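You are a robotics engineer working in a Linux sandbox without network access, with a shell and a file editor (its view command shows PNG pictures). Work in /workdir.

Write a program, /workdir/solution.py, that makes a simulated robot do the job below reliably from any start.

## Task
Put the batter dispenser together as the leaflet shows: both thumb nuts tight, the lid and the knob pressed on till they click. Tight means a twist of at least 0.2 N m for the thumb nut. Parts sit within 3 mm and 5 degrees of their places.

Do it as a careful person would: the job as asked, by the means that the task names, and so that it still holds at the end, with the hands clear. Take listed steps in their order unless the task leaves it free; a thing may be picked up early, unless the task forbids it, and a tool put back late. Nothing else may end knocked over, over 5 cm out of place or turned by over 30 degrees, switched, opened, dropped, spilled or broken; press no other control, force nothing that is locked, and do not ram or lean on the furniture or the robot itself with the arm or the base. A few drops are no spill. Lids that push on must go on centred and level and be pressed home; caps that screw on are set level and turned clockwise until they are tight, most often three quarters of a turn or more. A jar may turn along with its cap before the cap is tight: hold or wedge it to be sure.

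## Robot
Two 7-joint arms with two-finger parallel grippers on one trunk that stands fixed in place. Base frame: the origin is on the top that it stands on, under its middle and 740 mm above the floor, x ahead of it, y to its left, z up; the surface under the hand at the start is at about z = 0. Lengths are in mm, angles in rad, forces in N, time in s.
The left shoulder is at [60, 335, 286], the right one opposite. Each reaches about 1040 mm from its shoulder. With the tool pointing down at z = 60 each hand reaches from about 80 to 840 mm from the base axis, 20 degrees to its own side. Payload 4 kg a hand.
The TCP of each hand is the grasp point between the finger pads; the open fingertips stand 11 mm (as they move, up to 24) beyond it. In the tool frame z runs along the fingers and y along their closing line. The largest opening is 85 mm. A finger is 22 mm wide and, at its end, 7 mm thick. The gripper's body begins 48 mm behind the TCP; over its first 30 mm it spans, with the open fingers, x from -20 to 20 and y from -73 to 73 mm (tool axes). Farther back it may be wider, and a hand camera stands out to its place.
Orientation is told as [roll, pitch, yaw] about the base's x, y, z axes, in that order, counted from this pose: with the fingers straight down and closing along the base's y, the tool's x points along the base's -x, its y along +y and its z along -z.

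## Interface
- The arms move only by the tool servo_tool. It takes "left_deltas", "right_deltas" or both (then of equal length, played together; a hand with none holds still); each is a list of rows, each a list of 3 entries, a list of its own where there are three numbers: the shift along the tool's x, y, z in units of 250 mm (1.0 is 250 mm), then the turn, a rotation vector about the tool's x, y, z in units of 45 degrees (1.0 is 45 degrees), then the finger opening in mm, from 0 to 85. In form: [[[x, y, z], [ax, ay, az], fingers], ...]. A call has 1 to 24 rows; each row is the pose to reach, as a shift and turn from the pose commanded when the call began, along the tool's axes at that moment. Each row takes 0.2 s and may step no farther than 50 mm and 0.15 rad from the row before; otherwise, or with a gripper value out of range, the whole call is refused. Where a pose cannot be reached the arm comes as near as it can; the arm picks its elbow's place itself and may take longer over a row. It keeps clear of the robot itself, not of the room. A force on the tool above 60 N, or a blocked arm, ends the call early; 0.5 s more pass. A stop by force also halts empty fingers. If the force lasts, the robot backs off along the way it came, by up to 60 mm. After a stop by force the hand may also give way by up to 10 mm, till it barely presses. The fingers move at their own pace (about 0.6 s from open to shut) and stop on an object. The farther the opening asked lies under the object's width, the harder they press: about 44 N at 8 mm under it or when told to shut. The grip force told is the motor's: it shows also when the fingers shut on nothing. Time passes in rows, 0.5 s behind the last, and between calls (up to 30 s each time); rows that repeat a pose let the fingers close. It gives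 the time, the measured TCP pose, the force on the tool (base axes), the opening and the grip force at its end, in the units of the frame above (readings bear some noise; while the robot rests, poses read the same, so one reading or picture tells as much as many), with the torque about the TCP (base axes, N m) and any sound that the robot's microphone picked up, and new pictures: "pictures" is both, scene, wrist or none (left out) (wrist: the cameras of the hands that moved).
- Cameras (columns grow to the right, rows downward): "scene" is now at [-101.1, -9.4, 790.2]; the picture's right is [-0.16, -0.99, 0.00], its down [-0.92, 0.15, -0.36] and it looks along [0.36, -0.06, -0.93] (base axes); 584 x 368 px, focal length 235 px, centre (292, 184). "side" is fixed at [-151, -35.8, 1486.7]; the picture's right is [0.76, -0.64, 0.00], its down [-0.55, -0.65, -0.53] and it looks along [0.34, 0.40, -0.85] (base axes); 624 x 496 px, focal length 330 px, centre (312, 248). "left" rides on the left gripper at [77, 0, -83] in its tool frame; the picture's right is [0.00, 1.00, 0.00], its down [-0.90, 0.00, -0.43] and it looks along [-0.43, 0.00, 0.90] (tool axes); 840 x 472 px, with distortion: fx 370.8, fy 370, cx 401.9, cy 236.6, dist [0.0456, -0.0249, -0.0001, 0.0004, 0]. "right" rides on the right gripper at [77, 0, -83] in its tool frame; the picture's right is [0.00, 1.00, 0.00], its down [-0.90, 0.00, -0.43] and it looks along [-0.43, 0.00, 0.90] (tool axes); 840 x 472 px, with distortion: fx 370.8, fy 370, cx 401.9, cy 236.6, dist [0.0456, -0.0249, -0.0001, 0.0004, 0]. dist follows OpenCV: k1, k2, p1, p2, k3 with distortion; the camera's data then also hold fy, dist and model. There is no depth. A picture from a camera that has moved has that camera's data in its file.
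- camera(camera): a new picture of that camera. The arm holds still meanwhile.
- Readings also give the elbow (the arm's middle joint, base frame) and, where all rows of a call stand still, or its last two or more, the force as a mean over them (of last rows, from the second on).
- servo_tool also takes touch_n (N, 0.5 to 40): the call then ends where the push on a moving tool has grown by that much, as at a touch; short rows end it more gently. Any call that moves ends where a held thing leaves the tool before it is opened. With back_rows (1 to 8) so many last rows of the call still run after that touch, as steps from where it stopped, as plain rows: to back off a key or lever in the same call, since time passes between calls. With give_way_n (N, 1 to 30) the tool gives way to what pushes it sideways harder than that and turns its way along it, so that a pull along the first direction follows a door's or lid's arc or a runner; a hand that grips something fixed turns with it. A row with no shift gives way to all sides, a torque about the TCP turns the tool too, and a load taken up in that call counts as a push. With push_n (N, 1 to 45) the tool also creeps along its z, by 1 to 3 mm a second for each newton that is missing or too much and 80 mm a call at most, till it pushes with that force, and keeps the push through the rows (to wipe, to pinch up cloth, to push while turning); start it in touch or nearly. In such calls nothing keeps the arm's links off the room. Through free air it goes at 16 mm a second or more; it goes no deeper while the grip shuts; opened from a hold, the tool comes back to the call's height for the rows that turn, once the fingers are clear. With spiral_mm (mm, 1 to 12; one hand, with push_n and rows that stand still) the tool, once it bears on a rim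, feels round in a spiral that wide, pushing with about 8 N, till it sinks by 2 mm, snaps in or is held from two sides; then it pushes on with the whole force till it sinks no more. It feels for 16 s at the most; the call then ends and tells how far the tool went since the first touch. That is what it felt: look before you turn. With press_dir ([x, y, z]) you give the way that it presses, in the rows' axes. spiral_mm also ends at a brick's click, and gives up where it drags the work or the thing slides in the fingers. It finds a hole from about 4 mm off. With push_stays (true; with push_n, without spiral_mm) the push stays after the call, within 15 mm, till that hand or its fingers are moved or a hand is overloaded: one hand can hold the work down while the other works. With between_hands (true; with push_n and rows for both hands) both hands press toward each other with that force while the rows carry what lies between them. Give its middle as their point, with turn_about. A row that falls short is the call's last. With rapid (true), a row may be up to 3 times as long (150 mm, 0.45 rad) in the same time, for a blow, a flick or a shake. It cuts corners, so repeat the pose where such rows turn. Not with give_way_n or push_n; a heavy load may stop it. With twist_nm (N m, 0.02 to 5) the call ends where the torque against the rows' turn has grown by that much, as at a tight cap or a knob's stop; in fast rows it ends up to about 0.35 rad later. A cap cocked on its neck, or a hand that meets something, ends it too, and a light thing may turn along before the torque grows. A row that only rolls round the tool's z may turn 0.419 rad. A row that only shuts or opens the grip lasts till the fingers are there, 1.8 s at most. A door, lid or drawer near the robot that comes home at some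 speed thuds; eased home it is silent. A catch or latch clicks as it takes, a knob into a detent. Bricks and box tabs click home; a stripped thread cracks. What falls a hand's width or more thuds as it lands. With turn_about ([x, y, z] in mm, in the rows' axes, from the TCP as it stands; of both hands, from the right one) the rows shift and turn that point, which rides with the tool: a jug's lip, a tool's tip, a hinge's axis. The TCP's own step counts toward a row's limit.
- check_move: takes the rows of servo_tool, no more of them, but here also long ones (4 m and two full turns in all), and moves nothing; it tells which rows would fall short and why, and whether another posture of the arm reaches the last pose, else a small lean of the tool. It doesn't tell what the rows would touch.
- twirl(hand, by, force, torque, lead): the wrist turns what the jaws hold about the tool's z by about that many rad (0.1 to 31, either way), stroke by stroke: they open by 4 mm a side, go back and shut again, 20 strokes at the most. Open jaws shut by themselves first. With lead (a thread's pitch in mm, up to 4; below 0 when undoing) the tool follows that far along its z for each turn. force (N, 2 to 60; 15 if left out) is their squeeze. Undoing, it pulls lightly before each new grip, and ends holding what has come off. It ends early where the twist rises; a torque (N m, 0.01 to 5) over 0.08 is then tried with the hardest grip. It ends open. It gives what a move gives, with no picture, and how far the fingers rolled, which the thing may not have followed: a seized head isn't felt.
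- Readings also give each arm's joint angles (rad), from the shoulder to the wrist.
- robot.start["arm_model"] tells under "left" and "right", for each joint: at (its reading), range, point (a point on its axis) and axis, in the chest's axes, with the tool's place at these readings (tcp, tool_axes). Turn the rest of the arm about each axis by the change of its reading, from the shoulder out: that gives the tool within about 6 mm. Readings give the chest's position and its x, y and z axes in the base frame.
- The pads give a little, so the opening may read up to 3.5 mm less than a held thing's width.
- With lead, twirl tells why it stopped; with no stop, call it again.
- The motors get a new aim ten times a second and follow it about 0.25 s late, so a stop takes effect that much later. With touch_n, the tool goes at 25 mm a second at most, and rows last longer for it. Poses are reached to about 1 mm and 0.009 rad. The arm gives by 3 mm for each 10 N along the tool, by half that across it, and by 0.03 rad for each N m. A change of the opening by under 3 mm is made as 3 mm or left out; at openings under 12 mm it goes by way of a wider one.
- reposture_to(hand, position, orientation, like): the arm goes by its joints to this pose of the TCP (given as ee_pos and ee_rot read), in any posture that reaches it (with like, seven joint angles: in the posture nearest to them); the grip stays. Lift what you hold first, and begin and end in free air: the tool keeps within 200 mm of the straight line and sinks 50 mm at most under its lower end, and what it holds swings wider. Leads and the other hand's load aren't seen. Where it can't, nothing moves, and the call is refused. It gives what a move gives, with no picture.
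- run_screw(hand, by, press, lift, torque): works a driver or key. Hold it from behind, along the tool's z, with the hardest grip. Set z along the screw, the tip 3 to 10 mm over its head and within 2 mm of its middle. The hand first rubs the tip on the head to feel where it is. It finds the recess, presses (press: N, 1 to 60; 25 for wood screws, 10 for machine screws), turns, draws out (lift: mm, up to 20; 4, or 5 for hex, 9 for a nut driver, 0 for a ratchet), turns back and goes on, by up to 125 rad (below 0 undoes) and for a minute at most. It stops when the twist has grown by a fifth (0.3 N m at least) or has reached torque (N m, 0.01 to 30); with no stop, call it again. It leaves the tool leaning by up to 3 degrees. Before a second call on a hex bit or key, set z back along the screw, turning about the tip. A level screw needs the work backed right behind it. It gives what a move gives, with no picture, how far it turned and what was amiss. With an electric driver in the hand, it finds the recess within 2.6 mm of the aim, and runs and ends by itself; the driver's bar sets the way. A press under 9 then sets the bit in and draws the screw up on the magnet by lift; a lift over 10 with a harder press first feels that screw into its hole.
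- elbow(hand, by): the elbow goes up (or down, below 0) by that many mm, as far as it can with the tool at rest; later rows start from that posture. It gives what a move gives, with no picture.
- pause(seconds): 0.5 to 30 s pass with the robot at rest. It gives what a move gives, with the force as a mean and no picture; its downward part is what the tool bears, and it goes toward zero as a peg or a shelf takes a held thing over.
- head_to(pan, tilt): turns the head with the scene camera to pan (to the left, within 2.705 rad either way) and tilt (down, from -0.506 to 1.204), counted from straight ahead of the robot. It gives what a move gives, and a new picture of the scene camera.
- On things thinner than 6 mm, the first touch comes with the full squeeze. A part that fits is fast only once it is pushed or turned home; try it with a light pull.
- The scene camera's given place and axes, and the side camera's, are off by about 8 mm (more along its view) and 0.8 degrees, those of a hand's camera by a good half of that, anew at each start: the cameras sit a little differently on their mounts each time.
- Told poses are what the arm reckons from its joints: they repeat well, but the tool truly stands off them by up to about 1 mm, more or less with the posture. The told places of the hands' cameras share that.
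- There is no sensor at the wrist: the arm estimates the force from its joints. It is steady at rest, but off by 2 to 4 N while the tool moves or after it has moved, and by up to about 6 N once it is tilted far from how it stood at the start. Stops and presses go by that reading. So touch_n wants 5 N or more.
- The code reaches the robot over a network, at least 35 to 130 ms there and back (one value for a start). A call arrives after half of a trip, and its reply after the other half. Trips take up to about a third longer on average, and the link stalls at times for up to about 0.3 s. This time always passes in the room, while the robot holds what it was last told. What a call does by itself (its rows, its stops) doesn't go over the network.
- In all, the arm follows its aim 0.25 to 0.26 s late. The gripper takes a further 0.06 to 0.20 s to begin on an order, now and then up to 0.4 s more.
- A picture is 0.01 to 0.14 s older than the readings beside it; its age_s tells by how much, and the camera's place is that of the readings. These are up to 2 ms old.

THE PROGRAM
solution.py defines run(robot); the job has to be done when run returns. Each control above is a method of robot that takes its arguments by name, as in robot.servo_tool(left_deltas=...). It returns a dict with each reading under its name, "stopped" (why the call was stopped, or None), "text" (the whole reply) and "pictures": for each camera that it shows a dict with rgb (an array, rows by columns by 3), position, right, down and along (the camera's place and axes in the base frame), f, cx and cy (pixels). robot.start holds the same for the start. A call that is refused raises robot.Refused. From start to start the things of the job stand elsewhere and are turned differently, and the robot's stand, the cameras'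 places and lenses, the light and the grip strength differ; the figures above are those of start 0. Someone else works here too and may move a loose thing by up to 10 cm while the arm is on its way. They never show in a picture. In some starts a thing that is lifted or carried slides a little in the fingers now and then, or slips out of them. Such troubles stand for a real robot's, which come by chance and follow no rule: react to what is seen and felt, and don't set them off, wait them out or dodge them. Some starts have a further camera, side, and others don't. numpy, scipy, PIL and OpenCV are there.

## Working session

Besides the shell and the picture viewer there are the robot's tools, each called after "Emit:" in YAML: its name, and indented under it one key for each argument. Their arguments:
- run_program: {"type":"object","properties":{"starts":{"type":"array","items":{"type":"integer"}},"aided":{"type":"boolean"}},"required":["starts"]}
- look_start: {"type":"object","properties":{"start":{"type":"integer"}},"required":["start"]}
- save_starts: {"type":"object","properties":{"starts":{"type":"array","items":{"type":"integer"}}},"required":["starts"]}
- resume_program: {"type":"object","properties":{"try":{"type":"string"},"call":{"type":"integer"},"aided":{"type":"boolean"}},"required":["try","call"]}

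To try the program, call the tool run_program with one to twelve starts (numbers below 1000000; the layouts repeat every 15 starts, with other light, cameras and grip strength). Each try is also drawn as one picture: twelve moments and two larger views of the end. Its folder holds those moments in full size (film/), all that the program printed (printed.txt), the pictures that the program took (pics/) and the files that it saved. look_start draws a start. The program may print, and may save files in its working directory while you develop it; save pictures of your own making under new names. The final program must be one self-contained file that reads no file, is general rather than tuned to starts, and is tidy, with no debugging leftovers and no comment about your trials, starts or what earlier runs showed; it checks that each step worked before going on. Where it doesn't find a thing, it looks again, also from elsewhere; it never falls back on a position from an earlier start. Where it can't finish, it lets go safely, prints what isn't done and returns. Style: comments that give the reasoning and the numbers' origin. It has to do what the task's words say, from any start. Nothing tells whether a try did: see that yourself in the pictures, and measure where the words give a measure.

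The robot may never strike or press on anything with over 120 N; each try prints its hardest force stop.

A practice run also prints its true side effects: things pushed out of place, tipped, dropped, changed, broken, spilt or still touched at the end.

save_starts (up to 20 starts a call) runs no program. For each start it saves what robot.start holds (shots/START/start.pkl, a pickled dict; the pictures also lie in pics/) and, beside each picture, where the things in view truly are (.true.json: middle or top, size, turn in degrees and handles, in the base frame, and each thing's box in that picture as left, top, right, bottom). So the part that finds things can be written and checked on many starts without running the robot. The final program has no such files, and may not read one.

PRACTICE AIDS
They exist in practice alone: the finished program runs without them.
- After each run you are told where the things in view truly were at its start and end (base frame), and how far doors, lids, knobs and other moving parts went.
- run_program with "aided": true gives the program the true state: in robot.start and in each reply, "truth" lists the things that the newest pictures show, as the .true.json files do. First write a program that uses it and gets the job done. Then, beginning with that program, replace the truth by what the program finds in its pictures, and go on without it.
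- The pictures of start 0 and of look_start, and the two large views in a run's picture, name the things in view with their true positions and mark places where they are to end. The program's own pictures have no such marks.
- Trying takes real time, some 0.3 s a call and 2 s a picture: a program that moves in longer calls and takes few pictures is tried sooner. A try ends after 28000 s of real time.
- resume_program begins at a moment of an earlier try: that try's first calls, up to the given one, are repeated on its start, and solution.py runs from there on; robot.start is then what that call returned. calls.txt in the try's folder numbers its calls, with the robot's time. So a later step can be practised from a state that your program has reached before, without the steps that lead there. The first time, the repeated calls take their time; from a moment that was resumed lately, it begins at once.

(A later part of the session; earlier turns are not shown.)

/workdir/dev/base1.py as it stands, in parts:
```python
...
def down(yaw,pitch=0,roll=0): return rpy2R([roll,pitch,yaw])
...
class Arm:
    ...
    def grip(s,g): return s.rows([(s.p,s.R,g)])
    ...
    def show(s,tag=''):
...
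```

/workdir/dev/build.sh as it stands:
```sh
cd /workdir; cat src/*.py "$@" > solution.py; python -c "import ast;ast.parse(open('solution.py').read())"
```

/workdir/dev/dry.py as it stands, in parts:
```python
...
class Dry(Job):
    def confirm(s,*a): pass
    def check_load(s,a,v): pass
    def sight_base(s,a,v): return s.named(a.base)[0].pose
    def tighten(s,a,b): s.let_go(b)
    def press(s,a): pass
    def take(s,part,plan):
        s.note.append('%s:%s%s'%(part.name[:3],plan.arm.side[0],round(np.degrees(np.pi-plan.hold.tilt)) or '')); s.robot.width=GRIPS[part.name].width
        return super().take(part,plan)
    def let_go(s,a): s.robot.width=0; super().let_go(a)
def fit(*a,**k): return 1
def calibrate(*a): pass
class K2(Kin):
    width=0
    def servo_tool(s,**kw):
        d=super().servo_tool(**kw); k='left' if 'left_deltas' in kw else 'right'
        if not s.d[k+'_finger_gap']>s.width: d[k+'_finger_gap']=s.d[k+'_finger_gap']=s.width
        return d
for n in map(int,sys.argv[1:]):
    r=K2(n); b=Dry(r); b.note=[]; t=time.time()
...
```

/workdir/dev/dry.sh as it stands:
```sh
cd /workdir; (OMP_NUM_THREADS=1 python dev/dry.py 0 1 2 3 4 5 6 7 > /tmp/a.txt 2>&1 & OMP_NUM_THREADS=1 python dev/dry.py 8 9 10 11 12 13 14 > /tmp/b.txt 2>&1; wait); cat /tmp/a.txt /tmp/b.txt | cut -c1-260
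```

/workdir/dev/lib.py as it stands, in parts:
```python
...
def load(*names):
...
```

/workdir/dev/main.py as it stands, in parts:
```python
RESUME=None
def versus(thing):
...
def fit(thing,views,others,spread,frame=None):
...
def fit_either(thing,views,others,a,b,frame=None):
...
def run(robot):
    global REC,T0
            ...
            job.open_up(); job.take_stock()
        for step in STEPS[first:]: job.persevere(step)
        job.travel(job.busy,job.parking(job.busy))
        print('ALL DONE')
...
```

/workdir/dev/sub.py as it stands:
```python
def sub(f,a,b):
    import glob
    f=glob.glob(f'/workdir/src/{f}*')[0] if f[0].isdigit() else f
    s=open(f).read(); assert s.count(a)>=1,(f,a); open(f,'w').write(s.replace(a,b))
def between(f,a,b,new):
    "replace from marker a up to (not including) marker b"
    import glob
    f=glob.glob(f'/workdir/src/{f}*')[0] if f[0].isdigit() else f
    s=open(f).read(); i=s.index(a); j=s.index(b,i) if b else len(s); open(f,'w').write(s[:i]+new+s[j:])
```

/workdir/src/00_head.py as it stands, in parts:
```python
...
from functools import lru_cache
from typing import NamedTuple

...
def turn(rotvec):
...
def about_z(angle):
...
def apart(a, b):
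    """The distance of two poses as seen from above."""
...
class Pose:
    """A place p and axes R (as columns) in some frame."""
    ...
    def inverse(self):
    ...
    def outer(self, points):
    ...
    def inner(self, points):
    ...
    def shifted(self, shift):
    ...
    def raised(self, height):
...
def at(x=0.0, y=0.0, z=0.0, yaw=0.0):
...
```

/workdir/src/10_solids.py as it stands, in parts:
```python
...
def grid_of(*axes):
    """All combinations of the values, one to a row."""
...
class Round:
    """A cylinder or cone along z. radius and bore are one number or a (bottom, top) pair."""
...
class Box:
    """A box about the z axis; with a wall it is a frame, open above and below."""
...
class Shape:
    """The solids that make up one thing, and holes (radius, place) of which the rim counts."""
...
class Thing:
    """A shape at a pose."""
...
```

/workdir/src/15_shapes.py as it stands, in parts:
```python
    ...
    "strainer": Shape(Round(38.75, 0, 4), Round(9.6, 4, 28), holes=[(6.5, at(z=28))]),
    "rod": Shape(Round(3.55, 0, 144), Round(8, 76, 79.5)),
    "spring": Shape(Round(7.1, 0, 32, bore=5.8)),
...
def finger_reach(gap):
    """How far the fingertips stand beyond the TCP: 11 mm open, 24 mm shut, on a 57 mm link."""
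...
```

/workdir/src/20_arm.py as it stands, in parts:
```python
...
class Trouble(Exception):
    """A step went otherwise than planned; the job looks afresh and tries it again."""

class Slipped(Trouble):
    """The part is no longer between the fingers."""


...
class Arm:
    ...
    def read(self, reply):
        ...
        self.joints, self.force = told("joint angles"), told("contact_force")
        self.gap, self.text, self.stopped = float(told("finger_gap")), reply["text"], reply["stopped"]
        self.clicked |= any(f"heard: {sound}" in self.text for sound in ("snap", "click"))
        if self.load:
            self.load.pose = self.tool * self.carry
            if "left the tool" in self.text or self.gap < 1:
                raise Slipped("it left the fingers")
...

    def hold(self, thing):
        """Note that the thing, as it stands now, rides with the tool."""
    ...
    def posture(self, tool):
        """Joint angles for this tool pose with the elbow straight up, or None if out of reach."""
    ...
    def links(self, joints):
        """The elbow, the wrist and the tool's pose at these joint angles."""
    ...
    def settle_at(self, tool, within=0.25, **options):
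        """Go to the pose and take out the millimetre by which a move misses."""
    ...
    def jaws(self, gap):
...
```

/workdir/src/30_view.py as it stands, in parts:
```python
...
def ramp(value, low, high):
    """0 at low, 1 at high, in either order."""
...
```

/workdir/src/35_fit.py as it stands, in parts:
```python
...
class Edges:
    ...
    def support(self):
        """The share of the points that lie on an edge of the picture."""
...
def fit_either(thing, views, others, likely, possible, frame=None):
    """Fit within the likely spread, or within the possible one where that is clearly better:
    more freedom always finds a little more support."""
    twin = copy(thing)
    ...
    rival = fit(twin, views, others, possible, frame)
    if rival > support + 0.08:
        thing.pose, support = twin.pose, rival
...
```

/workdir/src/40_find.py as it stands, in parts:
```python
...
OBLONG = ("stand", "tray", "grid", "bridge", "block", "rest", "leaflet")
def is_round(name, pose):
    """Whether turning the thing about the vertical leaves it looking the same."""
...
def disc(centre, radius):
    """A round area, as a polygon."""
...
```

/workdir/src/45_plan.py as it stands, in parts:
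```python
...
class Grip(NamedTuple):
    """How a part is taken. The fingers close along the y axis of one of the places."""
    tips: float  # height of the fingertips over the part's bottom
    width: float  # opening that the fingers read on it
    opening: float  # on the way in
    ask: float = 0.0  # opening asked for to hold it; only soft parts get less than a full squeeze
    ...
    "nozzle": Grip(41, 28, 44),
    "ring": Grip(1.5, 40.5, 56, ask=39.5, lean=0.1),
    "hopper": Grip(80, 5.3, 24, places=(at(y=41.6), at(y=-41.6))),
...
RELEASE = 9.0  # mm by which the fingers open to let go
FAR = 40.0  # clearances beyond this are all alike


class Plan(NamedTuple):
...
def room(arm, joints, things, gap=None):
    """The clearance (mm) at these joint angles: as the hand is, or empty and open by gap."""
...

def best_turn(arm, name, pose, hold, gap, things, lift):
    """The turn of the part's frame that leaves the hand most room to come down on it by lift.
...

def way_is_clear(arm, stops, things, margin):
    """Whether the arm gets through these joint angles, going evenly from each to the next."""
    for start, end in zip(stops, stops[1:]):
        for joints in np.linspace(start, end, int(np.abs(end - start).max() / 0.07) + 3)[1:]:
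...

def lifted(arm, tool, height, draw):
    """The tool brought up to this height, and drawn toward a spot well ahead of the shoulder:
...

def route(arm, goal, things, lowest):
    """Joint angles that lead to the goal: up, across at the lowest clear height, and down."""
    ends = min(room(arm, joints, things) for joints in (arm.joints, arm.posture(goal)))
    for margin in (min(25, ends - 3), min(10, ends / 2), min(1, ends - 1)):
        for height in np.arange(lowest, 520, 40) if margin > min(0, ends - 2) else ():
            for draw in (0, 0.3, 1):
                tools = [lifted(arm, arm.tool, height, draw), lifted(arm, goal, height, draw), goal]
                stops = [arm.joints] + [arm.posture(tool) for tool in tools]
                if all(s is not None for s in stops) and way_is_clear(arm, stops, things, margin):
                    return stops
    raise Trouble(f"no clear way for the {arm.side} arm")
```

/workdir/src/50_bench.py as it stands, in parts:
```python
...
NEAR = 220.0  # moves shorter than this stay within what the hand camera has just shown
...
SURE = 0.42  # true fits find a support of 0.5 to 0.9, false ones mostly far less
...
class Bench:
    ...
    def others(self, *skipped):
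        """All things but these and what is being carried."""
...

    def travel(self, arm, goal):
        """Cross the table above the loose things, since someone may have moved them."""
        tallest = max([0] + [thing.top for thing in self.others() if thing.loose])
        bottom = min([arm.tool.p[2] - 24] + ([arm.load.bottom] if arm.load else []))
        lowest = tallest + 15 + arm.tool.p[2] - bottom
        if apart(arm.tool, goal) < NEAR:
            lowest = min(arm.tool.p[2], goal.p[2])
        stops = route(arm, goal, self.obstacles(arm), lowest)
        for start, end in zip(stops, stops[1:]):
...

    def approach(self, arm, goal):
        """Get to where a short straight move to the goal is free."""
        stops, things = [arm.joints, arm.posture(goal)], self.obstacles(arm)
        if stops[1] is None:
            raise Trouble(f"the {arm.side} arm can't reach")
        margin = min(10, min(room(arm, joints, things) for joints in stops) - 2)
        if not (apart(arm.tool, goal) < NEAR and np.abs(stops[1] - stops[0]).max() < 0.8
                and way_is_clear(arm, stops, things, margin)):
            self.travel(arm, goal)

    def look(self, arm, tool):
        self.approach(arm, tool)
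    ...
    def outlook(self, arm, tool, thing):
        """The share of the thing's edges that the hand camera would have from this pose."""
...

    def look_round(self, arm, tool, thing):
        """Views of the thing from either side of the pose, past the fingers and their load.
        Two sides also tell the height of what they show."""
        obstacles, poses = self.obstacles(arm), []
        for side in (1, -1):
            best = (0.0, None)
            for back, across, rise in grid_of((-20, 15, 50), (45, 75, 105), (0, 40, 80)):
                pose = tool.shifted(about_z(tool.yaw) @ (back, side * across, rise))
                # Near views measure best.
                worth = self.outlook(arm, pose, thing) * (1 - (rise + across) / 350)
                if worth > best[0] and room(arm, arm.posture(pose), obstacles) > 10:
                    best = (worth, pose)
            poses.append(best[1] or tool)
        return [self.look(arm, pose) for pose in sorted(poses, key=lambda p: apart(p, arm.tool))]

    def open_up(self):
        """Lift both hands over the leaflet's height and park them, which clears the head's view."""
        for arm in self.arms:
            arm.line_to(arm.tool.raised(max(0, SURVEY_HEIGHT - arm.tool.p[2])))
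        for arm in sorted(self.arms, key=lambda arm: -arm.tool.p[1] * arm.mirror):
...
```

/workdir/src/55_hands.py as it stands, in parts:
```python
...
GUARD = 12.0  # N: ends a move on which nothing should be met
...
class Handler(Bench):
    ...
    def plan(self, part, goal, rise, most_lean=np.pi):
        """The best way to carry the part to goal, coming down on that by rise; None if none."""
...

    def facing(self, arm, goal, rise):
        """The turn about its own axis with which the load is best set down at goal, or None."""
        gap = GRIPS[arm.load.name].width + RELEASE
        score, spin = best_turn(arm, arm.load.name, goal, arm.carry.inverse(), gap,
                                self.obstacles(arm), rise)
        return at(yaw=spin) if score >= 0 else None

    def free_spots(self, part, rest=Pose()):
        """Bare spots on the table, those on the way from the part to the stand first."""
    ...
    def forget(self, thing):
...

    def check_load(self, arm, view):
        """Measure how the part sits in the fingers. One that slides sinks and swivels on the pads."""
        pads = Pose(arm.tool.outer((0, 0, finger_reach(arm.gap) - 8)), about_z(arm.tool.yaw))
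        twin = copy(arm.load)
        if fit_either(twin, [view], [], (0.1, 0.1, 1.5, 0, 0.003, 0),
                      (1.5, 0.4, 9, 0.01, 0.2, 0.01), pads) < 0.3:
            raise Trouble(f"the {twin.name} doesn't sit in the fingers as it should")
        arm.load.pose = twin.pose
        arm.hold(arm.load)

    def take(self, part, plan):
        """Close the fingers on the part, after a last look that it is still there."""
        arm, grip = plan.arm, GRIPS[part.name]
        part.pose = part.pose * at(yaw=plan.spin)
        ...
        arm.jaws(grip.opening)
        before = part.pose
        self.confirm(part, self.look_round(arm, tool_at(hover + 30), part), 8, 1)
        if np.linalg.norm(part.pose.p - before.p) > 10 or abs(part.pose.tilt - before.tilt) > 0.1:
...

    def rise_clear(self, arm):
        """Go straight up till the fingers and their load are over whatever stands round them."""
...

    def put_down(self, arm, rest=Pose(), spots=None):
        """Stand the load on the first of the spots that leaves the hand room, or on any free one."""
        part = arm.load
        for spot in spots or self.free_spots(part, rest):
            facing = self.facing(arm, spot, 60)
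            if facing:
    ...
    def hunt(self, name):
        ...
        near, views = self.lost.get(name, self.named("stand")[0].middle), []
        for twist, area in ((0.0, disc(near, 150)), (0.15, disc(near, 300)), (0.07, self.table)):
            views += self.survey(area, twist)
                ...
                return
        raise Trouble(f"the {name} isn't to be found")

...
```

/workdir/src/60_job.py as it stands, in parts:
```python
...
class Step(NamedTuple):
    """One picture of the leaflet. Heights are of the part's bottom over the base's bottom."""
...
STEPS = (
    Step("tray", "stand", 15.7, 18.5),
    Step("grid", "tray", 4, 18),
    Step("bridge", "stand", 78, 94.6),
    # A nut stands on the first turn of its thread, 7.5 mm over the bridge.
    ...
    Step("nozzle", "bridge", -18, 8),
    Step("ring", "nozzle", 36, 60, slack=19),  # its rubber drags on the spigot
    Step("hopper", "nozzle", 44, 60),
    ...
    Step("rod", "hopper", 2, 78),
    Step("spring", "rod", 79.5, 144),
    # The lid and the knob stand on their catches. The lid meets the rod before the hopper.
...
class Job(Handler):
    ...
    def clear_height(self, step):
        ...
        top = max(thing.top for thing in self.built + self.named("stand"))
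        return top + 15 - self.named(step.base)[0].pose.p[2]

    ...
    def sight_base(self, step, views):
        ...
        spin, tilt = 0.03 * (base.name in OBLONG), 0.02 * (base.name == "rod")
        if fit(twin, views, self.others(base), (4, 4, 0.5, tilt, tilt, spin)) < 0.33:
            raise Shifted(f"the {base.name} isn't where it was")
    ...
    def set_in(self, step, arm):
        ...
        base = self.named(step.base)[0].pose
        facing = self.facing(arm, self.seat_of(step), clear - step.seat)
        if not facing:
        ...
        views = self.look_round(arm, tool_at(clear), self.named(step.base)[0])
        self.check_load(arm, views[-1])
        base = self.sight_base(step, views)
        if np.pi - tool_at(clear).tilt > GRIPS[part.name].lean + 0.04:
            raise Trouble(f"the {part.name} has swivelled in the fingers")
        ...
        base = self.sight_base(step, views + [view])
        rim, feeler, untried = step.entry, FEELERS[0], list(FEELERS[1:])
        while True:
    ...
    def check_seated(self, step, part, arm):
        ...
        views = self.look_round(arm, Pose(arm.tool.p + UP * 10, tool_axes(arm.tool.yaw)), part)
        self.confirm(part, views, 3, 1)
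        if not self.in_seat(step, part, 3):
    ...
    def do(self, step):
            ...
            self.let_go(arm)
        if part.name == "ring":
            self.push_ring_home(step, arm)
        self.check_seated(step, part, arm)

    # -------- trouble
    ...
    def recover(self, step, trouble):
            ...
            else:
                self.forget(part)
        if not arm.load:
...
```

View /workdir/pics/m.png

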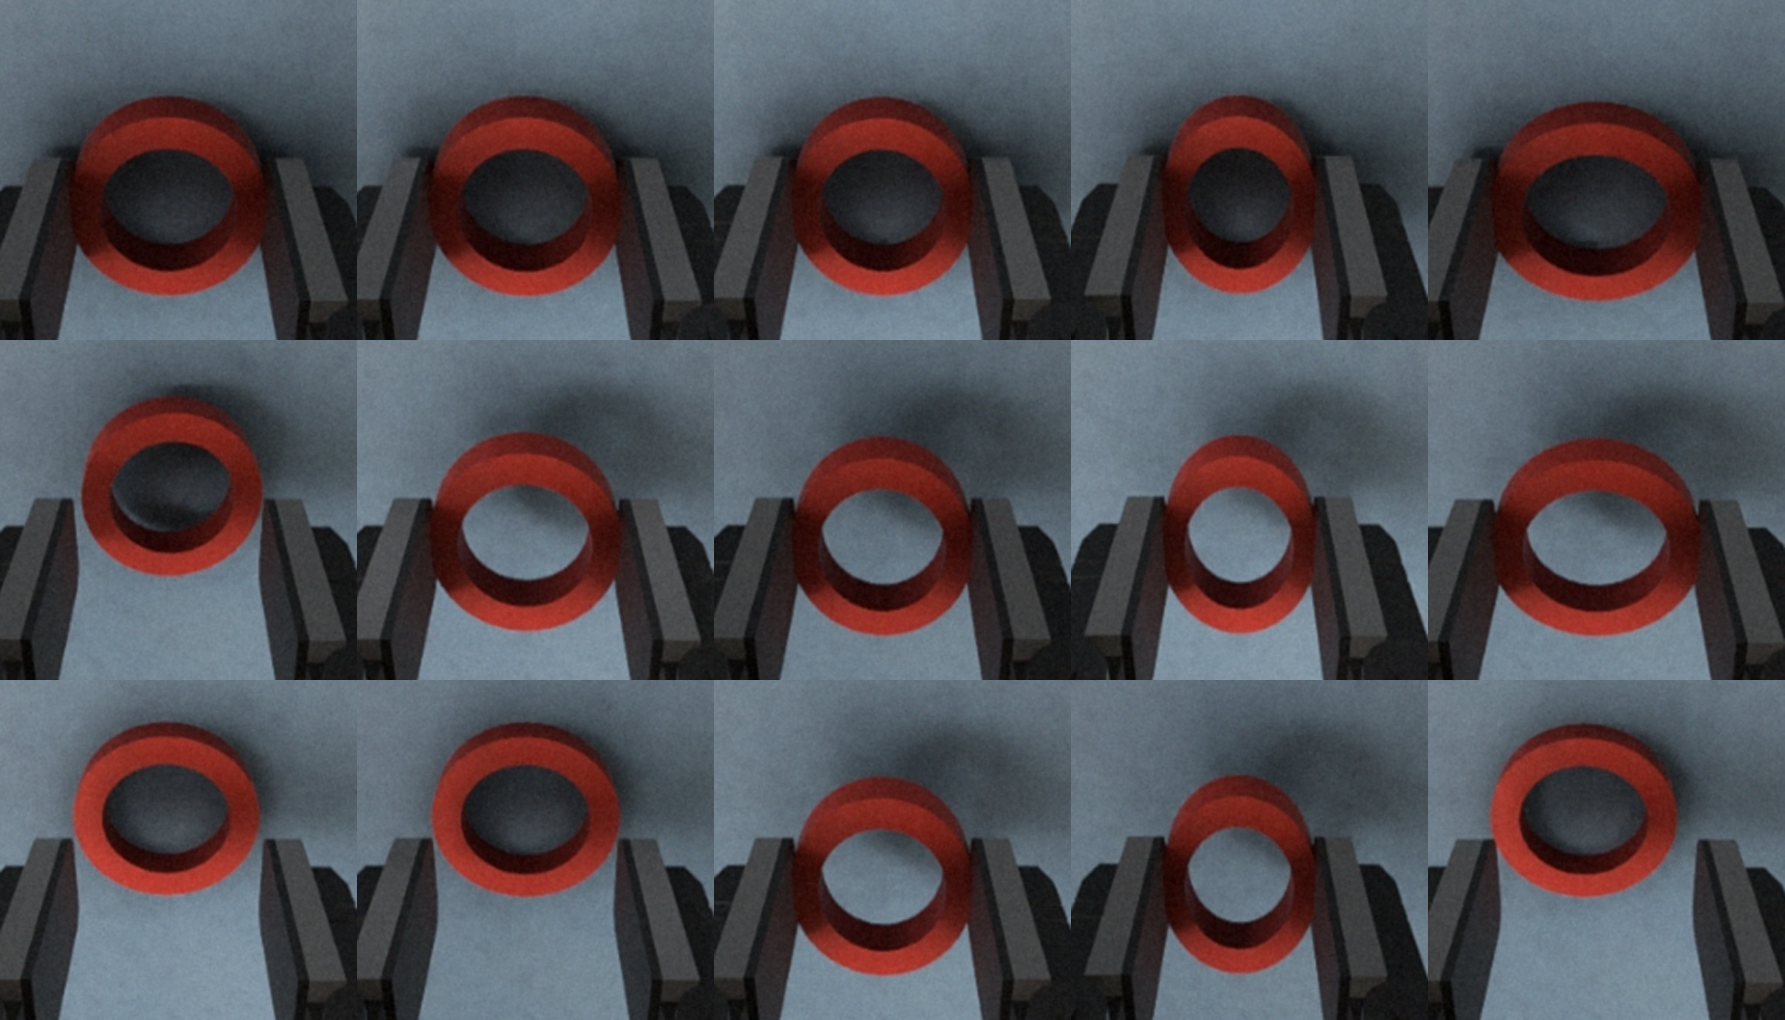

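```bash
cd /workdir && cat > /tmp/e2.py <<'EOF'
exec(open('/workdir/dev/sub.py').read())
sub('15','"rod": Shape(Round(3.55, 0, 144), Round(8, 76, 79.5)),','"rod": Shape(Round(3.5, 0, 140), Round((3.5, 2.2), 140, 144), Round(8, 78, 81.3)),')
sub('60','Step("spring", "rod", 79.5, 144)','Step("spring", "rod", 81.3, 144)')
# squeeze check
sub('20','''        self.gap, self.text, self.stopped = float(told("finger_gap")), reply["text"], reply["stopped"]
''','''        self.gap, self.squeeze = float(told("finger_gap")), float(told("grip_force"))
        self.text, self.stopped = reply["text"], reply["stopped"]
''')
sub('20','''            if "left the tool" in self.text or self.gap < 1:''','''            # The softest part, the ring, still presses back with 3 N.
            if "left the tool" in self.text or self.gap < 1 or self.squeeze < 0.6:''')
sub('35','''    """Fit within the likely spread, or within the possible one where that is clearly better:
    more freedom always finds a little more support."""''','''    """Fit within the likely spread, or within the possible one where that gives a clearly other
    pose with clearly more support: more freedom always finds a little more."""''')
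sub('35','''    if rival > support + 0.08:''','''    corners = thing.shape.corners
    change = np.linalg.norm(twin.pose.outer(corners) - thing.pose.outer(corners), axis=1).max()
    if rival > support + 0.08 and (change > 2 or support < 0.4):''')
# grips
sub('45','''    width: float  # opening that the fingers read on it
''','''    width: float  # between the pads
''')
sub('45','"ring": Grip(1.5, 40.5, 56, ask=39.5, lean=0.1),','# Squashed by less than 8 mm, the ring creeps out of the fingers.\n    "ring": Grip(2.5, 42, 56, ask=31, lean=0.1),')
between('45','def best_turn(','def way_is_clear','''def best_turn(arm, name, pose, hold, gap, things, lift, least=1.0):
    """The turn of the part's frame that leaves the hand most room to come down on it by lift.

    Returns a score, which is below zero if no turn leaves the least room (mm), and the turn.
    """
    best = (-1.0, 0.0)
    for spin in np.arange(0, 2 * np.pi, np.pi if name in OBLONG else np.pi / 12):
        tool = pose * at(yaw=spin) * hold
        joints = arm.posture(tool)
        if joints is None or tool.R[2, 2] > -0.45:
            continue
        # A wrist in mid range and a bent elbow leave freedom for looking and correcting.
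        ease = 3 - 0.5 * abs(joints[6]) - 3 * ramp(joints[3], 0.7, 0.3)
        clear = 20.0
        for height in np.linspace(0, lift, 5):
            clear = min(clear, room(arm, arm.posture(tool.raised(height)), things, gap))
            if clear < least or clear - least + ease < best[0]:
                break
        else:
            best = (clear - least + ease, spin)
    return best


''')
between('45','def way_is_clear','def lifted','''def way_is_clear(arm, start, end, things, margin):
    """Whether the arm keeps this margin while its joints go evenly from start to end."""
    steps = np.linspace(start, end, int(np.abs(end - start).max() / 0.07) + 3)[1:]
    return all(room(arm, joints, things) >= margin for joints in steps)


''')
between('45','def route(',None,'''def route(arm, goal, things, lowest):
    """Joint angles that lead to the goal: up, across at the lowest clear height, and down.

    The way across leaves 30 mm where it can, since a load may slide down by half of that.
    """
    end = arm.posture(goal)
    ends = min(room(arm, joints, things) for joints in (arm.joints, end))
    for margin in (30, 15, 5) if end is not None else ():
        for height in np.arange(lowest, 520, 25):
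            for draw in (0, 0.3, 1):
                up, over = (arm.posture(lifted(arm, tool, height, draw)) for tool in (arm.tool, goal))
                if (up is not None and over is not None
                        and way_is_clear(arm, up, over, things + [TABLE], margin)
                        and way_is_clear(arm, arm.joints, up, things, min(margin, ends) - 3)
                        and way_is_clear(arm, over, end, things, min(margin, ends) - 3)):
                    return [arm.joints, up, over, end]
    raise Trouble(f"no clear way for the {arm.side} arm")
''')
sub('45','FAR = 40.0  # clearances beyond this are all alike\n','FAR = 40.0  # clearances beyond this are all alike\nTABLE = Thing("table", Pose(), Shape(Box(3000, 3000, -50, 0)))\n')
between('50','    def travel(','        for start, end in zip(stops','''    def travel(self, arm, goal):
        """Cross the table. A load is carried low, so that it can't fall far; an empty hand keeps
        over all loose things, since someone may have moved them."""
        lowest = min(arm.tool.p[2], goal.p[2])
        if not arm.load and apart(arm.tool, goal) > NEAR:
            lowest = max([0] + [thing.top for thing in self.others() if thing.loose]) + 50
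        stops = route(arm, goal, self.obstacles(arm), lowest)
''')
between('50','    def approach(','    def look(','''    def approach(self, arm, goal):
        """Get to where a short straight move to the goal is free."""
        start, end, things = arm.joints, arm.posture(goal), self.obstacles(arm)
        if end is None:
            raise Trouble(f"the {arm.side} arm can't reach")
        margin = min(22 if arm.load else 12, room(arm, start, things), room(arm, end, things)) - 2
        if not (apart(arm.tool, goal) < NEAR and np.abs(end - start).max() < 0.8
                and way_is_clear(arm, start, end, things, margin)):
            self.travel(arm, goal)

''')
between('50','    def look_round(','    def open_up','')
sub('55','    def take(self','''    def look_round(self, arm, tool, thing):
        """Views of the thing from either side of the pose, past the fingers and their load.
        Two sides also tell the height of what they show."""
        obstacles, views = self.obstacles(arm), []
        nearer = 1 if tool.inner(arm.tool.p)[1] > 0 else -1
        for side in (nearer, -nearer):
            best = (0.0, tool)
            for back, across, rise in grid_of((-20, 15, 50), (45, 75, 105), (0, 35, 70)):
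                pose = tool.shifted(about_z(tool.yaw) @ (back, side * across, rise))
                # Near views measure best.
                worth = self.outlook(arm, pose, thing) * (1 - (rise + across) / 350)
                if worth > best[0] and room(arm, arm.posture(pose), obstacles) > (22 if arm.load else 10):
                    best = (worth, pose)
            views.append(self.look(arm, best[1]))
            if arm.load:
                self.check_load(arm, views[-1])
        return views

    def take(self''')
between('55','    def check_load(','    def look_round','''    def check_load(self, arm, view):
        """Measure how the part sits in the fingers. One that slides sinks and swivels on the pads."""
        if arm.load.name == "ring":  # squashed out of shape; the grip force tells that it is there
            return
        pads = Pose(arm.tool.outer((0, 0, finger_reach(arm.gap) - 8)), about_z(arm.tool.yaw))
        twin = copy(arm.load)
        if fit_either(twin, [view], [], (0.3, 0.2, 1, 0.003, 0.005, 0.004),
                      (1.5, 0.4, 18, 0.01, 0.2, 0.01), pads) < 0.3:
            raise Trouble(f"the {twin.name} doesn't sit in the fingers as it should")
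        arm.load.pose = twin.pose
        arm.hold(arm.load)

''')
between('55','        before = part.pose\n','    def rise_clear','''        before, views = part.pose, self.look_round(arm, tool_at(hover + 30), part)
        self.confirm(part, views, 8)
        if np.linalg.norm(part.pose.p - before.p) > 10 or abs(part.pose.tilt - before.tilt) > 0.1:
            raise Trouble(f"the {part.name} lies otherwise than planned for")
        views.append(self.look(arm, tool_at(hover)))
        if fit(copy(part), views[-1:], self.others(part), (1, 1, 1, 0, 0, 0)) < 0.3:
            raise Trouble(f"the {part.name} has just been moved")
        self.confirm(part, views, 1.5)
        arm.settle_at(tool_at(hover), within=1.0)
        arm.settle_at(tool_at(0), step=5, touch_n=GUARD)
        arm.jaws(grip.ask)
        if not (grip.ask or grip.width) - 3 < arm.gap < grip.width + 3 or arm.squeeze < 1:
            raise Trouble(f"the fingers missed the {part.name}")
        # The fingers have drawn the part into their middle and squared it up.
        part.pose = arm.tool * plan.hold.inverse()
        arm.hold(part)

''')
between('55','    def confirm(','            self.forget(part)','''    def confirm(self, part, views, reach):
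        """Fit a part that is taken to lie within reach (mm) of its known pose."""
        twin, spin = copy(part), 0 if is_round(part.name, part.pose) else reach / 100
        if fit_either(twin, views, self.others(part), (reach, reach, 0.7, 0, 0, spin),
                      np.array([1, 1, 1, 0.03, 0.03, 0.02]) * max(reach, 6)) < SURE:
''')
sub('55','''                                self.obstacles(arm), rise)
        return at''','''                                self.obstacles(arm), rise, least)
        return at''')
sub('55','''    def facing(self, arm, goal, rise):
        """The turn about its own axis with which the load is best set down at goal, or None."""''','''    def facing(self, arm, goal, rise, least):
        """The turn about its own axis with which the load is best set down at goal; None if
        none leaves the hand the least room."""''')
sub('55','self.facing(arm, spot, 60)','self.facing(arm, spot, 60, 0 if spots else 8)')
sub('55','''    def put_down(self, arm, rest=Pose(), spots=None):''','''    def put_down(self, arm, spots=None):''')
sub('55','self.free_spots(part, rest):\n            facing','self.free_spots(part):\n            facing')
sub('55','''        raise Trouble(f"the {name} isn't to be found")''','''        raise Stuck(f"the {name} isn't to be found")''')
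sub('55','''        for twist, area in ((0.0, disc(near, 150)), (0.15, disc(near, 300)), (0.07, self.table)):''','''        for twist, area in ((0.0, disc(near, 150)), (0.15, disc(near, 300)), (0.07, self.table),
                            (0.22, disc(near, 200))):''')
sub('20','''class Slipped(Trouble):''','''class Stuck(Exception):
    """The job can't go on."""


class Slipped(Trouble):''')
sub('60','return top + 15 - self.named','return top + 25 - self.named')
sub('60','''        facing = self.facing(arm, self.seat_of(step), clear - step.seat)''','''        # The grip was planned with room to spare, and the fingers are drawn on the thick side.
        facing = self.facing(arm, self.seat_of(step), clear - step.seat, -2)''')
sub('60','''        self.check_load(arm, views[-1])
        base = self.sight_base(step, views)''','''        base = self.sight_base(step, views)''')
sub('60','GRIPS[part.name].lean + 0.04','GRIPS[part.name].lean + 0.05')
sub('60','(4, 4, 0.5, tilt, tilt, spin)) < 0.33','(4, 4, 0.5, tilt, tilt, spin)) < SURE')
sub('60','''        rim, feeler, untried =''','''        if part.name == "ring":
            # Too narrow for the spigot while squashed, it drops on as the fingers open.
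            return arm.settle_at(tool_at(step.entry + 0.5))
        rim, feeler, untried =''')
sub('60','slack=19),  # its rubber drags on the spigot','slack=26),  # it is let go on the spigot\'s tip')
sub('60','self.confirm(part, views, 3, 1)','self.confirm(part, views, 3)')
f='/workdir/dev/main.py'
sub(f,'RESUME=None','RESUME=None; SKIP=()')
sub(f,'for step in STEPS[first:]: job.persevere(step)','for step in STEPS[first:]:\n            if step.part not in SKIP: job.persevere(step)')
EOF
python /tmp/e2.py; sh dev/build.sh dev/rec.py dev/main.py; time sh dev/dry.sh
```

```text
0 tra:l FAIL tray the fingers missed the tray 15 3365 1s
1 tra:l FAIL tray the fingers missed the tray 12 2889 1s
2 tra:l FAIL tray the fingers missed the tray 16 3221 1s
3 tra:l FAIL tray the fingers missed the tray 16 3761 1s
4 tra:l FAIL tray the fingers missed the tray 14 3461 1s
5 tra:l FAIL tray the fingers missed the tray 12 3022 1s
6 tra:l FAIL tray the fingers missed the tray 13 3536 1s
7 tra:l FAIL tray the fingers missed the tray 12 2870 1s
8 tra:l FAIL tray the fingers missed the tray 12 2935 1s
9 tra:l FAIL tray the fingers missed the tray 14 3585 1s
10 tra:l FAIL tray the fingers missed the tray 12 3093 1s
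11 tra:l FAIL tray the fingers missed the tray 14 3025 1s
12 tra:r11 FAIL tray the fingers missed the tray 14 3879 1s
13 tra:l FAIL tray the fingers missed the tray 12 2967 1s
14 tra:l FAIL tray the fingers missed the tray 14 3381 1s
real	0m6.485s
user	0m12.567s
sys	0m0.126s
```

```bash
cd /workdir && python - <<'EOF'
exec(open('/workdir/dev/sub.py').read())
sub('/workdir/dev/dry.py',"        return d\n","        d[k+'_grip_force']=s.d[k+'_grip_force']=40\n        return d\n")
sub('/workdir/dev/dry.py',"    def press(s,a): pass\n","""    def press(s,a): pass
    def travel(s,arm,goal):
        global route
        r0=route
        def r(*a):
            o=r0(*a)
            if arm.load: s.note.append('^%d'%(arm.links(o[1])[2]*arm.carry).p[2])
            return o
        route=r
        try: super().travel(arm,goal)
        finally: route=r0
""")
EOF
sed -i 's/cut -c1-260/cut -c1-330/' dev/dry.sh; time sh dev/dry.sh
```

```text
0 tra:l ^121 gri:l bri:l ^119 nut:l nut:l noz:r ^144 rin:r ^21 hop:r str:l ^245 rod:l spr:l ^20 lid:l20 ^195 kno:l ^19 65 24624 19s
1 tra:l ^146 gri:l ^42 bri:l ^69 nut:l nut:l11 ^45 nut:l noz:l11 ^44 rin:l5 ^20 hop:r str:l ^44 rod:l spr:l ^44 lid:l20 ^169 kno:l ^20 72 24988 20s
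2 tra:l ^146 gri:l bri:l ^44 nut:l ^120 nut:l ^69 noz:l ^120 rin:l ^71 hop:l ^120 str:l20 ^245 str:l ^220 rod:l spr:l ^20 lid:l32 ^396 kno:l11 ^19 62 22050 20s
3 tra:l ^121 gri:l ^45 bri:l ^44 nut:l nut:l5 ^45 nut:l noz:l11 ^170 rin:l5 ^20 hop:l str:l ^245 rod:l spr:l ^45 lid:r20 ^19 kno:l 78 27056 20s
4 tra:l ^146 gri:l ^70 bri:l ^44 nut:l ^120 nut:l ^45 noz:l11 ^45 rin:l ^21 hop:l ^95 str:l ^20 rod:l spr:l ^19 lid:l kno:l 53 20966 16s
5 tra:l gri:l bri:l ^94 nut:l ^45 nut:l ^44 noz:l rin:l ^121 hop:r str:l ^245 rod:l spr:l ^20 lid:l ^119 kno:l ^20 62 23901 16s
6 tra:l ^96 gri:l ^20 bri:l ^139 nut:l ^94 nut:l ^120 noz:l20 ^170 rin:l ^96 hop:r str:l ^245 rod:l ^45 spr:l ^120 lid:l ^94 kno:l ^20 84 27021 22s
7 tra:l gri:l ^45 bri:l ^44 nut:l ^145 nut:l ^19 noz:l ^70 rin:l ^96 hop:l str:l ^245 rod:l ^245 spr:l ^20 lid:r ^70 kno:l20 ^19 73 23945 17s
8 tra:l ^121 gri:l ^19 bri:l ^119 nut:l nut:l ^69 noz:l32 ^145 rin:l ^121 hop:r str:l ^145 rod:l spr:l ^20 lid:l ^120 kno:l ^19 64 22891 21s
9 tra:l gri:l5 ^44 bri:l ^69 nut:l ^94 nut:l ^69 noz:l ^145 rin:l ^21 hop:l ^120 str:l ^244 rod:l spr:l ^95 lid:l20 ^119 kno:l ^19 56 20760 19s
10 tra:l gri:l ^44 bri:l ^144 nut:r ^44 nut:r ^20 noz:r ^70 rin:r ^21 hop:r ^119 str:r ^244 rod:r ^70 spr:r ^20 lid:r ^20 kno:r5 ^144 68 23004 17s
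11 tra:l ^121 gri:l ^45 bri:l ^119 nut:l ^95 nut:l ^44 noz:l rin:l ^21 hop:l ^94 str:l ^245 rod:l spr:l11 ^220 lid:r ^270 kno:l ^20 72 23866 19s
12 tra:r11 ^145 gri:l bri:l ^44 nut:l nut:l noz:l ^20 rin:l ^21 hop:l str:l ^244 rod:l spr:l lid:r ^45 kno:l ^20 62 25701 17s
13 tra:l ^121 gri:l ^45 bri:l ^44 nut:l nut:l ^119 noz:l rin:l ^71 hop:r str:l ^70 rod:l spr:l ^69 lid:l20 ^119 kno:l20 ^19 62 23385 18s
14 tra:l gri:l ^19 bri:l ^119 nut:l ^95 nut:l ^112 noz:l ^144 rin:l ^21 hop:l ^95 str:l ^245 rod:l spr:l20 ^170 lid:l ^244 kno:l5 ^20 66 21008 17s
real	2m30.615s
user	4m32.087s
sys	0m4.479s
```

```bash
cd /workdir && cat > /tmp/e3.py <<'EOF'
exec(open('/workdir/dev/sub.py').read())
between('45','def route(',None,'''def route(arm, goal, things, lowest):
    """Joint angles that lead to the goal: up, across by the lowest clear way, and down.

    The way across leaves 30 mm where it can, since a load may slide down by half of that.
    """
    def tops(tool, margin):
        """The stops over one end that are reached from it with room, each with its cost."""
        joints, found = arm.joints if tool is arm.tool else arm.posture(tool), []
        least = min(margin, room(arm, joints, things)) - 3
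        for draw in (0, 0.3, 1):
            for height in np.arange(max(lowest, tool.p[2]), max(520, tool.p[2] + 1), 25):
                top = arm.posture(lifted(arm, tool, height, draw))
                if room(arm, top, things + [TABLE]) >= margin:
                    if not way_is_clear(arm, joints, top, things, least):
                        break
                    found.append((height + 250 * draw, top))
        return found

    for margin in (30, 15, 5) if arm.posture(goal) is not None else ():
        pairs = product(tops(arm.tool, margin), tops(goal, margin))
        for (_, up), (_, over) in sorted(pairs, key=lambda pair: 1.1 * pair[0][0] + pair[1][0]):
            if way_is_clear(arm, up, over, things + [TABLE], margin):
                return [arm.joints, up, over, arm.posture(goal)]
    raise Trouble(f"no clear way for the {arm.side} arm")
''')
sub('00','from typing','from itertools import product\nfrom typing')
between('50','        lowest = min(arm.tool.p[2], goal.p[2])','        stops = route','''        lowest = 0.0
        if not arm.load and apart(arm.tool, goal) > NEAR:
            lowest = max([0] + [thing.top for thing in self.others() if thing.loose]) + 50
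''')
between('45','def way_is_clear','def lifted','''def way_is_clear(arm, start, end, things, margin):
    """Whether the arm keeps this margin while its joints go evenly from start to end."""
    steps = np.linspace(start, end, int(np.abs(end - start).max() / 0.07) + 3)[1:]
    # Every fourth step first, as that finds most obstacles sooner.
    steps = np.vstack([steps[first::4] for first in (2, 0, 1, 3)])
    return all(room(arm, joints, things) >= margin for joints in steps)


''')
EOF
python /tmp/e3.py; time sh dev/dry.sh
```

```text
0 tra:l ^46 gri:l bri:l ^119 nut:l nut:l noz:r ^119 rin:r ^46 hop:r str:l ^94 rod:l spr:l ^45 lid:l20 ^44 kno:l ^44 64 24142 43s
1 tra:l ^121 gri:l ^68 bri:l ^44 nut:l nut:l11 ^45 nut:l noz:l11 ^44 rin:l5 ^45 hop:r str:l ^44 rod:l spr:l ^44 lid:l20 ^145 kno:l ^45 73 24820 51s
2 tra:l ^46 gri:l bri:l ^44 nut:l ^45 nut:l ^45 noz:l ^45 rin:l ^46 hop:l ^45 str:l20 ^270 str:l ^170 rod:l spr:l ^45 lid:l32 ^45 kno:l11 ^44 67 21682 41s
3 tra:l ^46 gri:l ^45 bri:l ^44 nut:l nut:l5 ^45 nut:l noz:l11 ^395 rin:l5 ^45 hop:l str:l ^120 rod:l spr:l ^95 lid:r20 ^44 kno:l 77 26723 46s
4 tra:l ^96 gri:l ^45 bri:l ^44 nut:l ^45 nut:l ^45 noz:l11 ^45 rin:l ^46 hop:l ^45 str:l ^45 rod:l spr:l ^45 lid:l kno:l 58 20787 41s
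5 tra:l gri:l bri:l ^69 nut:l ^45 nut:l ^44 noz:l rin:l ^46 hop:r str:l ^395 rod:l spr:l ^45 lid:l ^45 kno:l ^45 67 24171 42s
6 tra:l ^46 gri:l ^44 bri:l ^64 nut:l ^45 nut:l ^44 noz:l20 ^347 rin:l ^46 hop:r str:l ^94 rod:l ^69 spr:l ^70 lid:l ^145 kno:l ^45 87 27095 54s
7 tra:l gri:l ^45 bri:l ^44 nut:l ^120 nut:l ^45 noz:l ^70 rin:l ^46 hop:l str:l ^45 rod:l ^70 spr:l ^70 lid:r ^45 kno:l20 ^45 76 23769 43s
8 tra:l ^46 gri:l ^45 bri:l ^44 nut:l nut:l ^69 noz:l32 ^120 rin:l ^46 hop:r str:l ^70 rod:l spr:l ^44 lid:l ^170 kno:l ^45 68 23241 48s
9 tra:l gri:l5 ^44 bri:l ^44 nut:l ^45 nut:l ^45 noz:l ^45 rin:l ^46 hop:l ^70 str:l ^94 rod:l spr:l ^44 lid:l20 ^45 kno:l ^45 62 20704 40s
10 tra:l gri:l ^44 bri:l ^119 nut:r ^44 nut:r ^45 noz:r ^44 rin:r ^46 hop:r ^45 str:r ^44 rod:r ^70 spr:r ^45 lid:r ^45 kno:r5 ^95 75 22933 50s
11 tra:l ^96 gri:l ^45 bri:l ^69 nut:l ^45 nut:l ^44 noz:l rin:l ^46 hop:l ^94 str:l ^170 rod:l spr:l11 ^70 lid:r ^320 kno:l ^45 72 23456 44s
12 tra:r11 ^145 gri:l bri:l ^44 nut:l nut:l noz:l ^45 rin:l ^46 hop:l str:l ^170 rod:l spr:l lid:r ^145 kno:l ^45 64 25906 41s
13 tra:l ^46 gri:l ^45 bri:l ^44 nut:l nut:l ^45 noz:l rin:l ^46 hop:r str:l ^70 rod:l spr:l ^69 lid:l20 ^119 kno:l20 ^45 64 23408 45s
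14 tra:l gri:l ^45 bri:l ^94 nut:l ^45 nut:l ^112 noz:l ^195 rin:l ^46 hop:l ^45 str:l ^170 rod:l spr:l20 ^170 lid:l ^44 kno:l5 ^45 71 21146 44s
real	6m2.368s
user	11m7.008s
sys	0m4.241s
```

```bash
cd /workdir && ls -la . src dev && wc -l src/*.py dev/*.py
```

```text
.:
total 120
drwxr-xr-x  8 agent agent  4096 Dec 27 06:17 .
drwxr-xr-x 22 root  root   4096 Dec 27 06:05 ..
drwxr-xr-x  2 agent agent  4096 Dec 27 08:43 dev
drwxr-xr-x  2 agent agent  4096 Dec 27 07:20 pics
drwxr-xr-x 21 agent agent  4096 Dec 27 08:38 runs
drwxr-xr-x 17 agent agent  4096 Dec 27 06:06 shots
-rw-r--r--  1 agent agent 87094 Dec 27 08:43 solution.py
drwxr-xr-x  2 agent agent  4096 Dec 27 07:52 src
drwxr-xr-x  3 agent agent  4096 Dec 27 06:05 start0

dev:
total 112
drwxr-xr-x 2 agent agent 4096 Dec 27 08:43 .
drwxr-xr-x 8 agent agent 4096 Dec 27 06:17 ..
-rw-r--r-- 1 agent agent 3901 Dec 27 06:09 base0.py
-rw-r--r-- 1 agent agent 4674 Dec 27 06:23 base1.py
-rw-r--r-- 1 agent agent  107 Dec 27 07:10 build.sh
-rw-r--r-- 1 agent agent  560 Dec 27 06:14 crop.py
-rw-r--r-- 1 agent agent  364 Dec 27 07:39 d.sh
-rw-r--r-- 1 agent agent 2124 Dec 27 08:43 dry.py
-rw-r--r-- 1 agent agent  207 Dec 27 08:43 dry.sh
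-rw-r--r-- 1 agent agent 2069 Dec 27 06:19 exp1.py
-rw-r--r-- 1 agent agent 2090 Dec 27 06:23 exp2.py
-rw-r--r-- 1 agent agent 2420 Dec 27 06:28 exp3.py
-rw-r--r-- 1 agent agent 2388 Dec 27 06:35 exp4.py
-rw-r--r-- 1 agent agent 1347 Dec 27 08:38 exp5.py
-rw-r--r-- 1 agent agent 1470 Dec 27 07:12 kin.py
-rw-r--r-- 1 agent agent  979 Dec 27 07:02 layouts.py
-rw-r--r-- 1 agent agent 3881 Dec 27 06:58 lib.py
-rw-r--r-- 1 agent agent 3412 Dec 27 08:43 main.py
-rw-r--r-- 1 agent agent 4894 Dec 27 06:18 meas.py
-rw-r--r-- 1 agent agent  623 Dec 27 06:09 mont.py
-rw-r--r-- 1 agent agent  112 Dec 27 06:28 pr.sh
-rw-r--r-- 1 agent agent 2687 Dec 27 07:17 rec.py
-rw-r--r-- 1 agent agent  299 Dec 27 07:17 resume.py
-rw-r--r-- 1 agent agent  736 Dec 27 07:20 show.py
-rw-r--r-- 1 agent agent  451 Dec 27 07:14 sub.py
-rw-r--r-- 1 agent agent  359 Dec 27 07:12 survey.py

src:
total 100
drwxr-xr-x 2 agent agent  4096 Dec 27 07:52 .
drwxr-xr-x 8 agent agent  4096 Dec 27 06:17 ..
-rw-r--r-- 1 agent agent  2686 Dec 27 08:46 00_head.py
-rw-r--r-- 1 agent agent  6631 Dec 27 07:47 10_solids.py
-rw-r--r-- 1 agent agent  3602 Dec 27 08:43 15_shapes.py
-rw-r--r-- 1 agent agent  7358 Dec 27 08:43 20_arm.py
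-rw-r--r-- 1 agent agent  6312 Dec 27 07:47 30_view.py
-rw-r--r-- 1 agent agent  7752 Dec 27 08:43 35_fit.py
-rw-r--r-- 1 agent agent  7990 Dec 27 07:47 40_find.py
-rw-r--r-- 1 agent agent  6996 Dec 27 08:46 45_plan.py
-rw-r--r-- 1 agent agent 10088 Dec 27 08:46 50_bench.py
-rw-r--r-- 1 agent agent 10117 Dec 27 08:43 55_hands.py
-rw-r--r-- 1 agent agent 11947 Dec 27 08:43 60_job.py
   102 src/00_head.py
   160 src/10_solids.py
    69 src/15_shapes.py
   155 src/20_arm.py
   124 src/30_view.py
   148 src/35_fit.py
   164 src/40_find.py
   156 src/45_plan.py
   197 src/50_bench.py
   190 src/55_hands.py
   266 src/60_job.py
    78 dev/base0.py
    81 dev/base1.py
    13 dev/crop.py
    48 dev/dry.py
    29 dev/exp1.py
    31 dev/exp2.py
    36 dev/exp3.py
    40 dev/exp4.py
    22 dev/exp5.py
    21 dev/kin.py
    21 dev/layouts.py
    64 dev/lib.py
    59 dev/main.py
    86 dev/meas.py
    11 dev/mont.py
    41 dev/rec.py
     5 dev/resume.py
     9 dev/show.py
     9 dev/sub.py
     8 dev/survey.py
  2443 total
```

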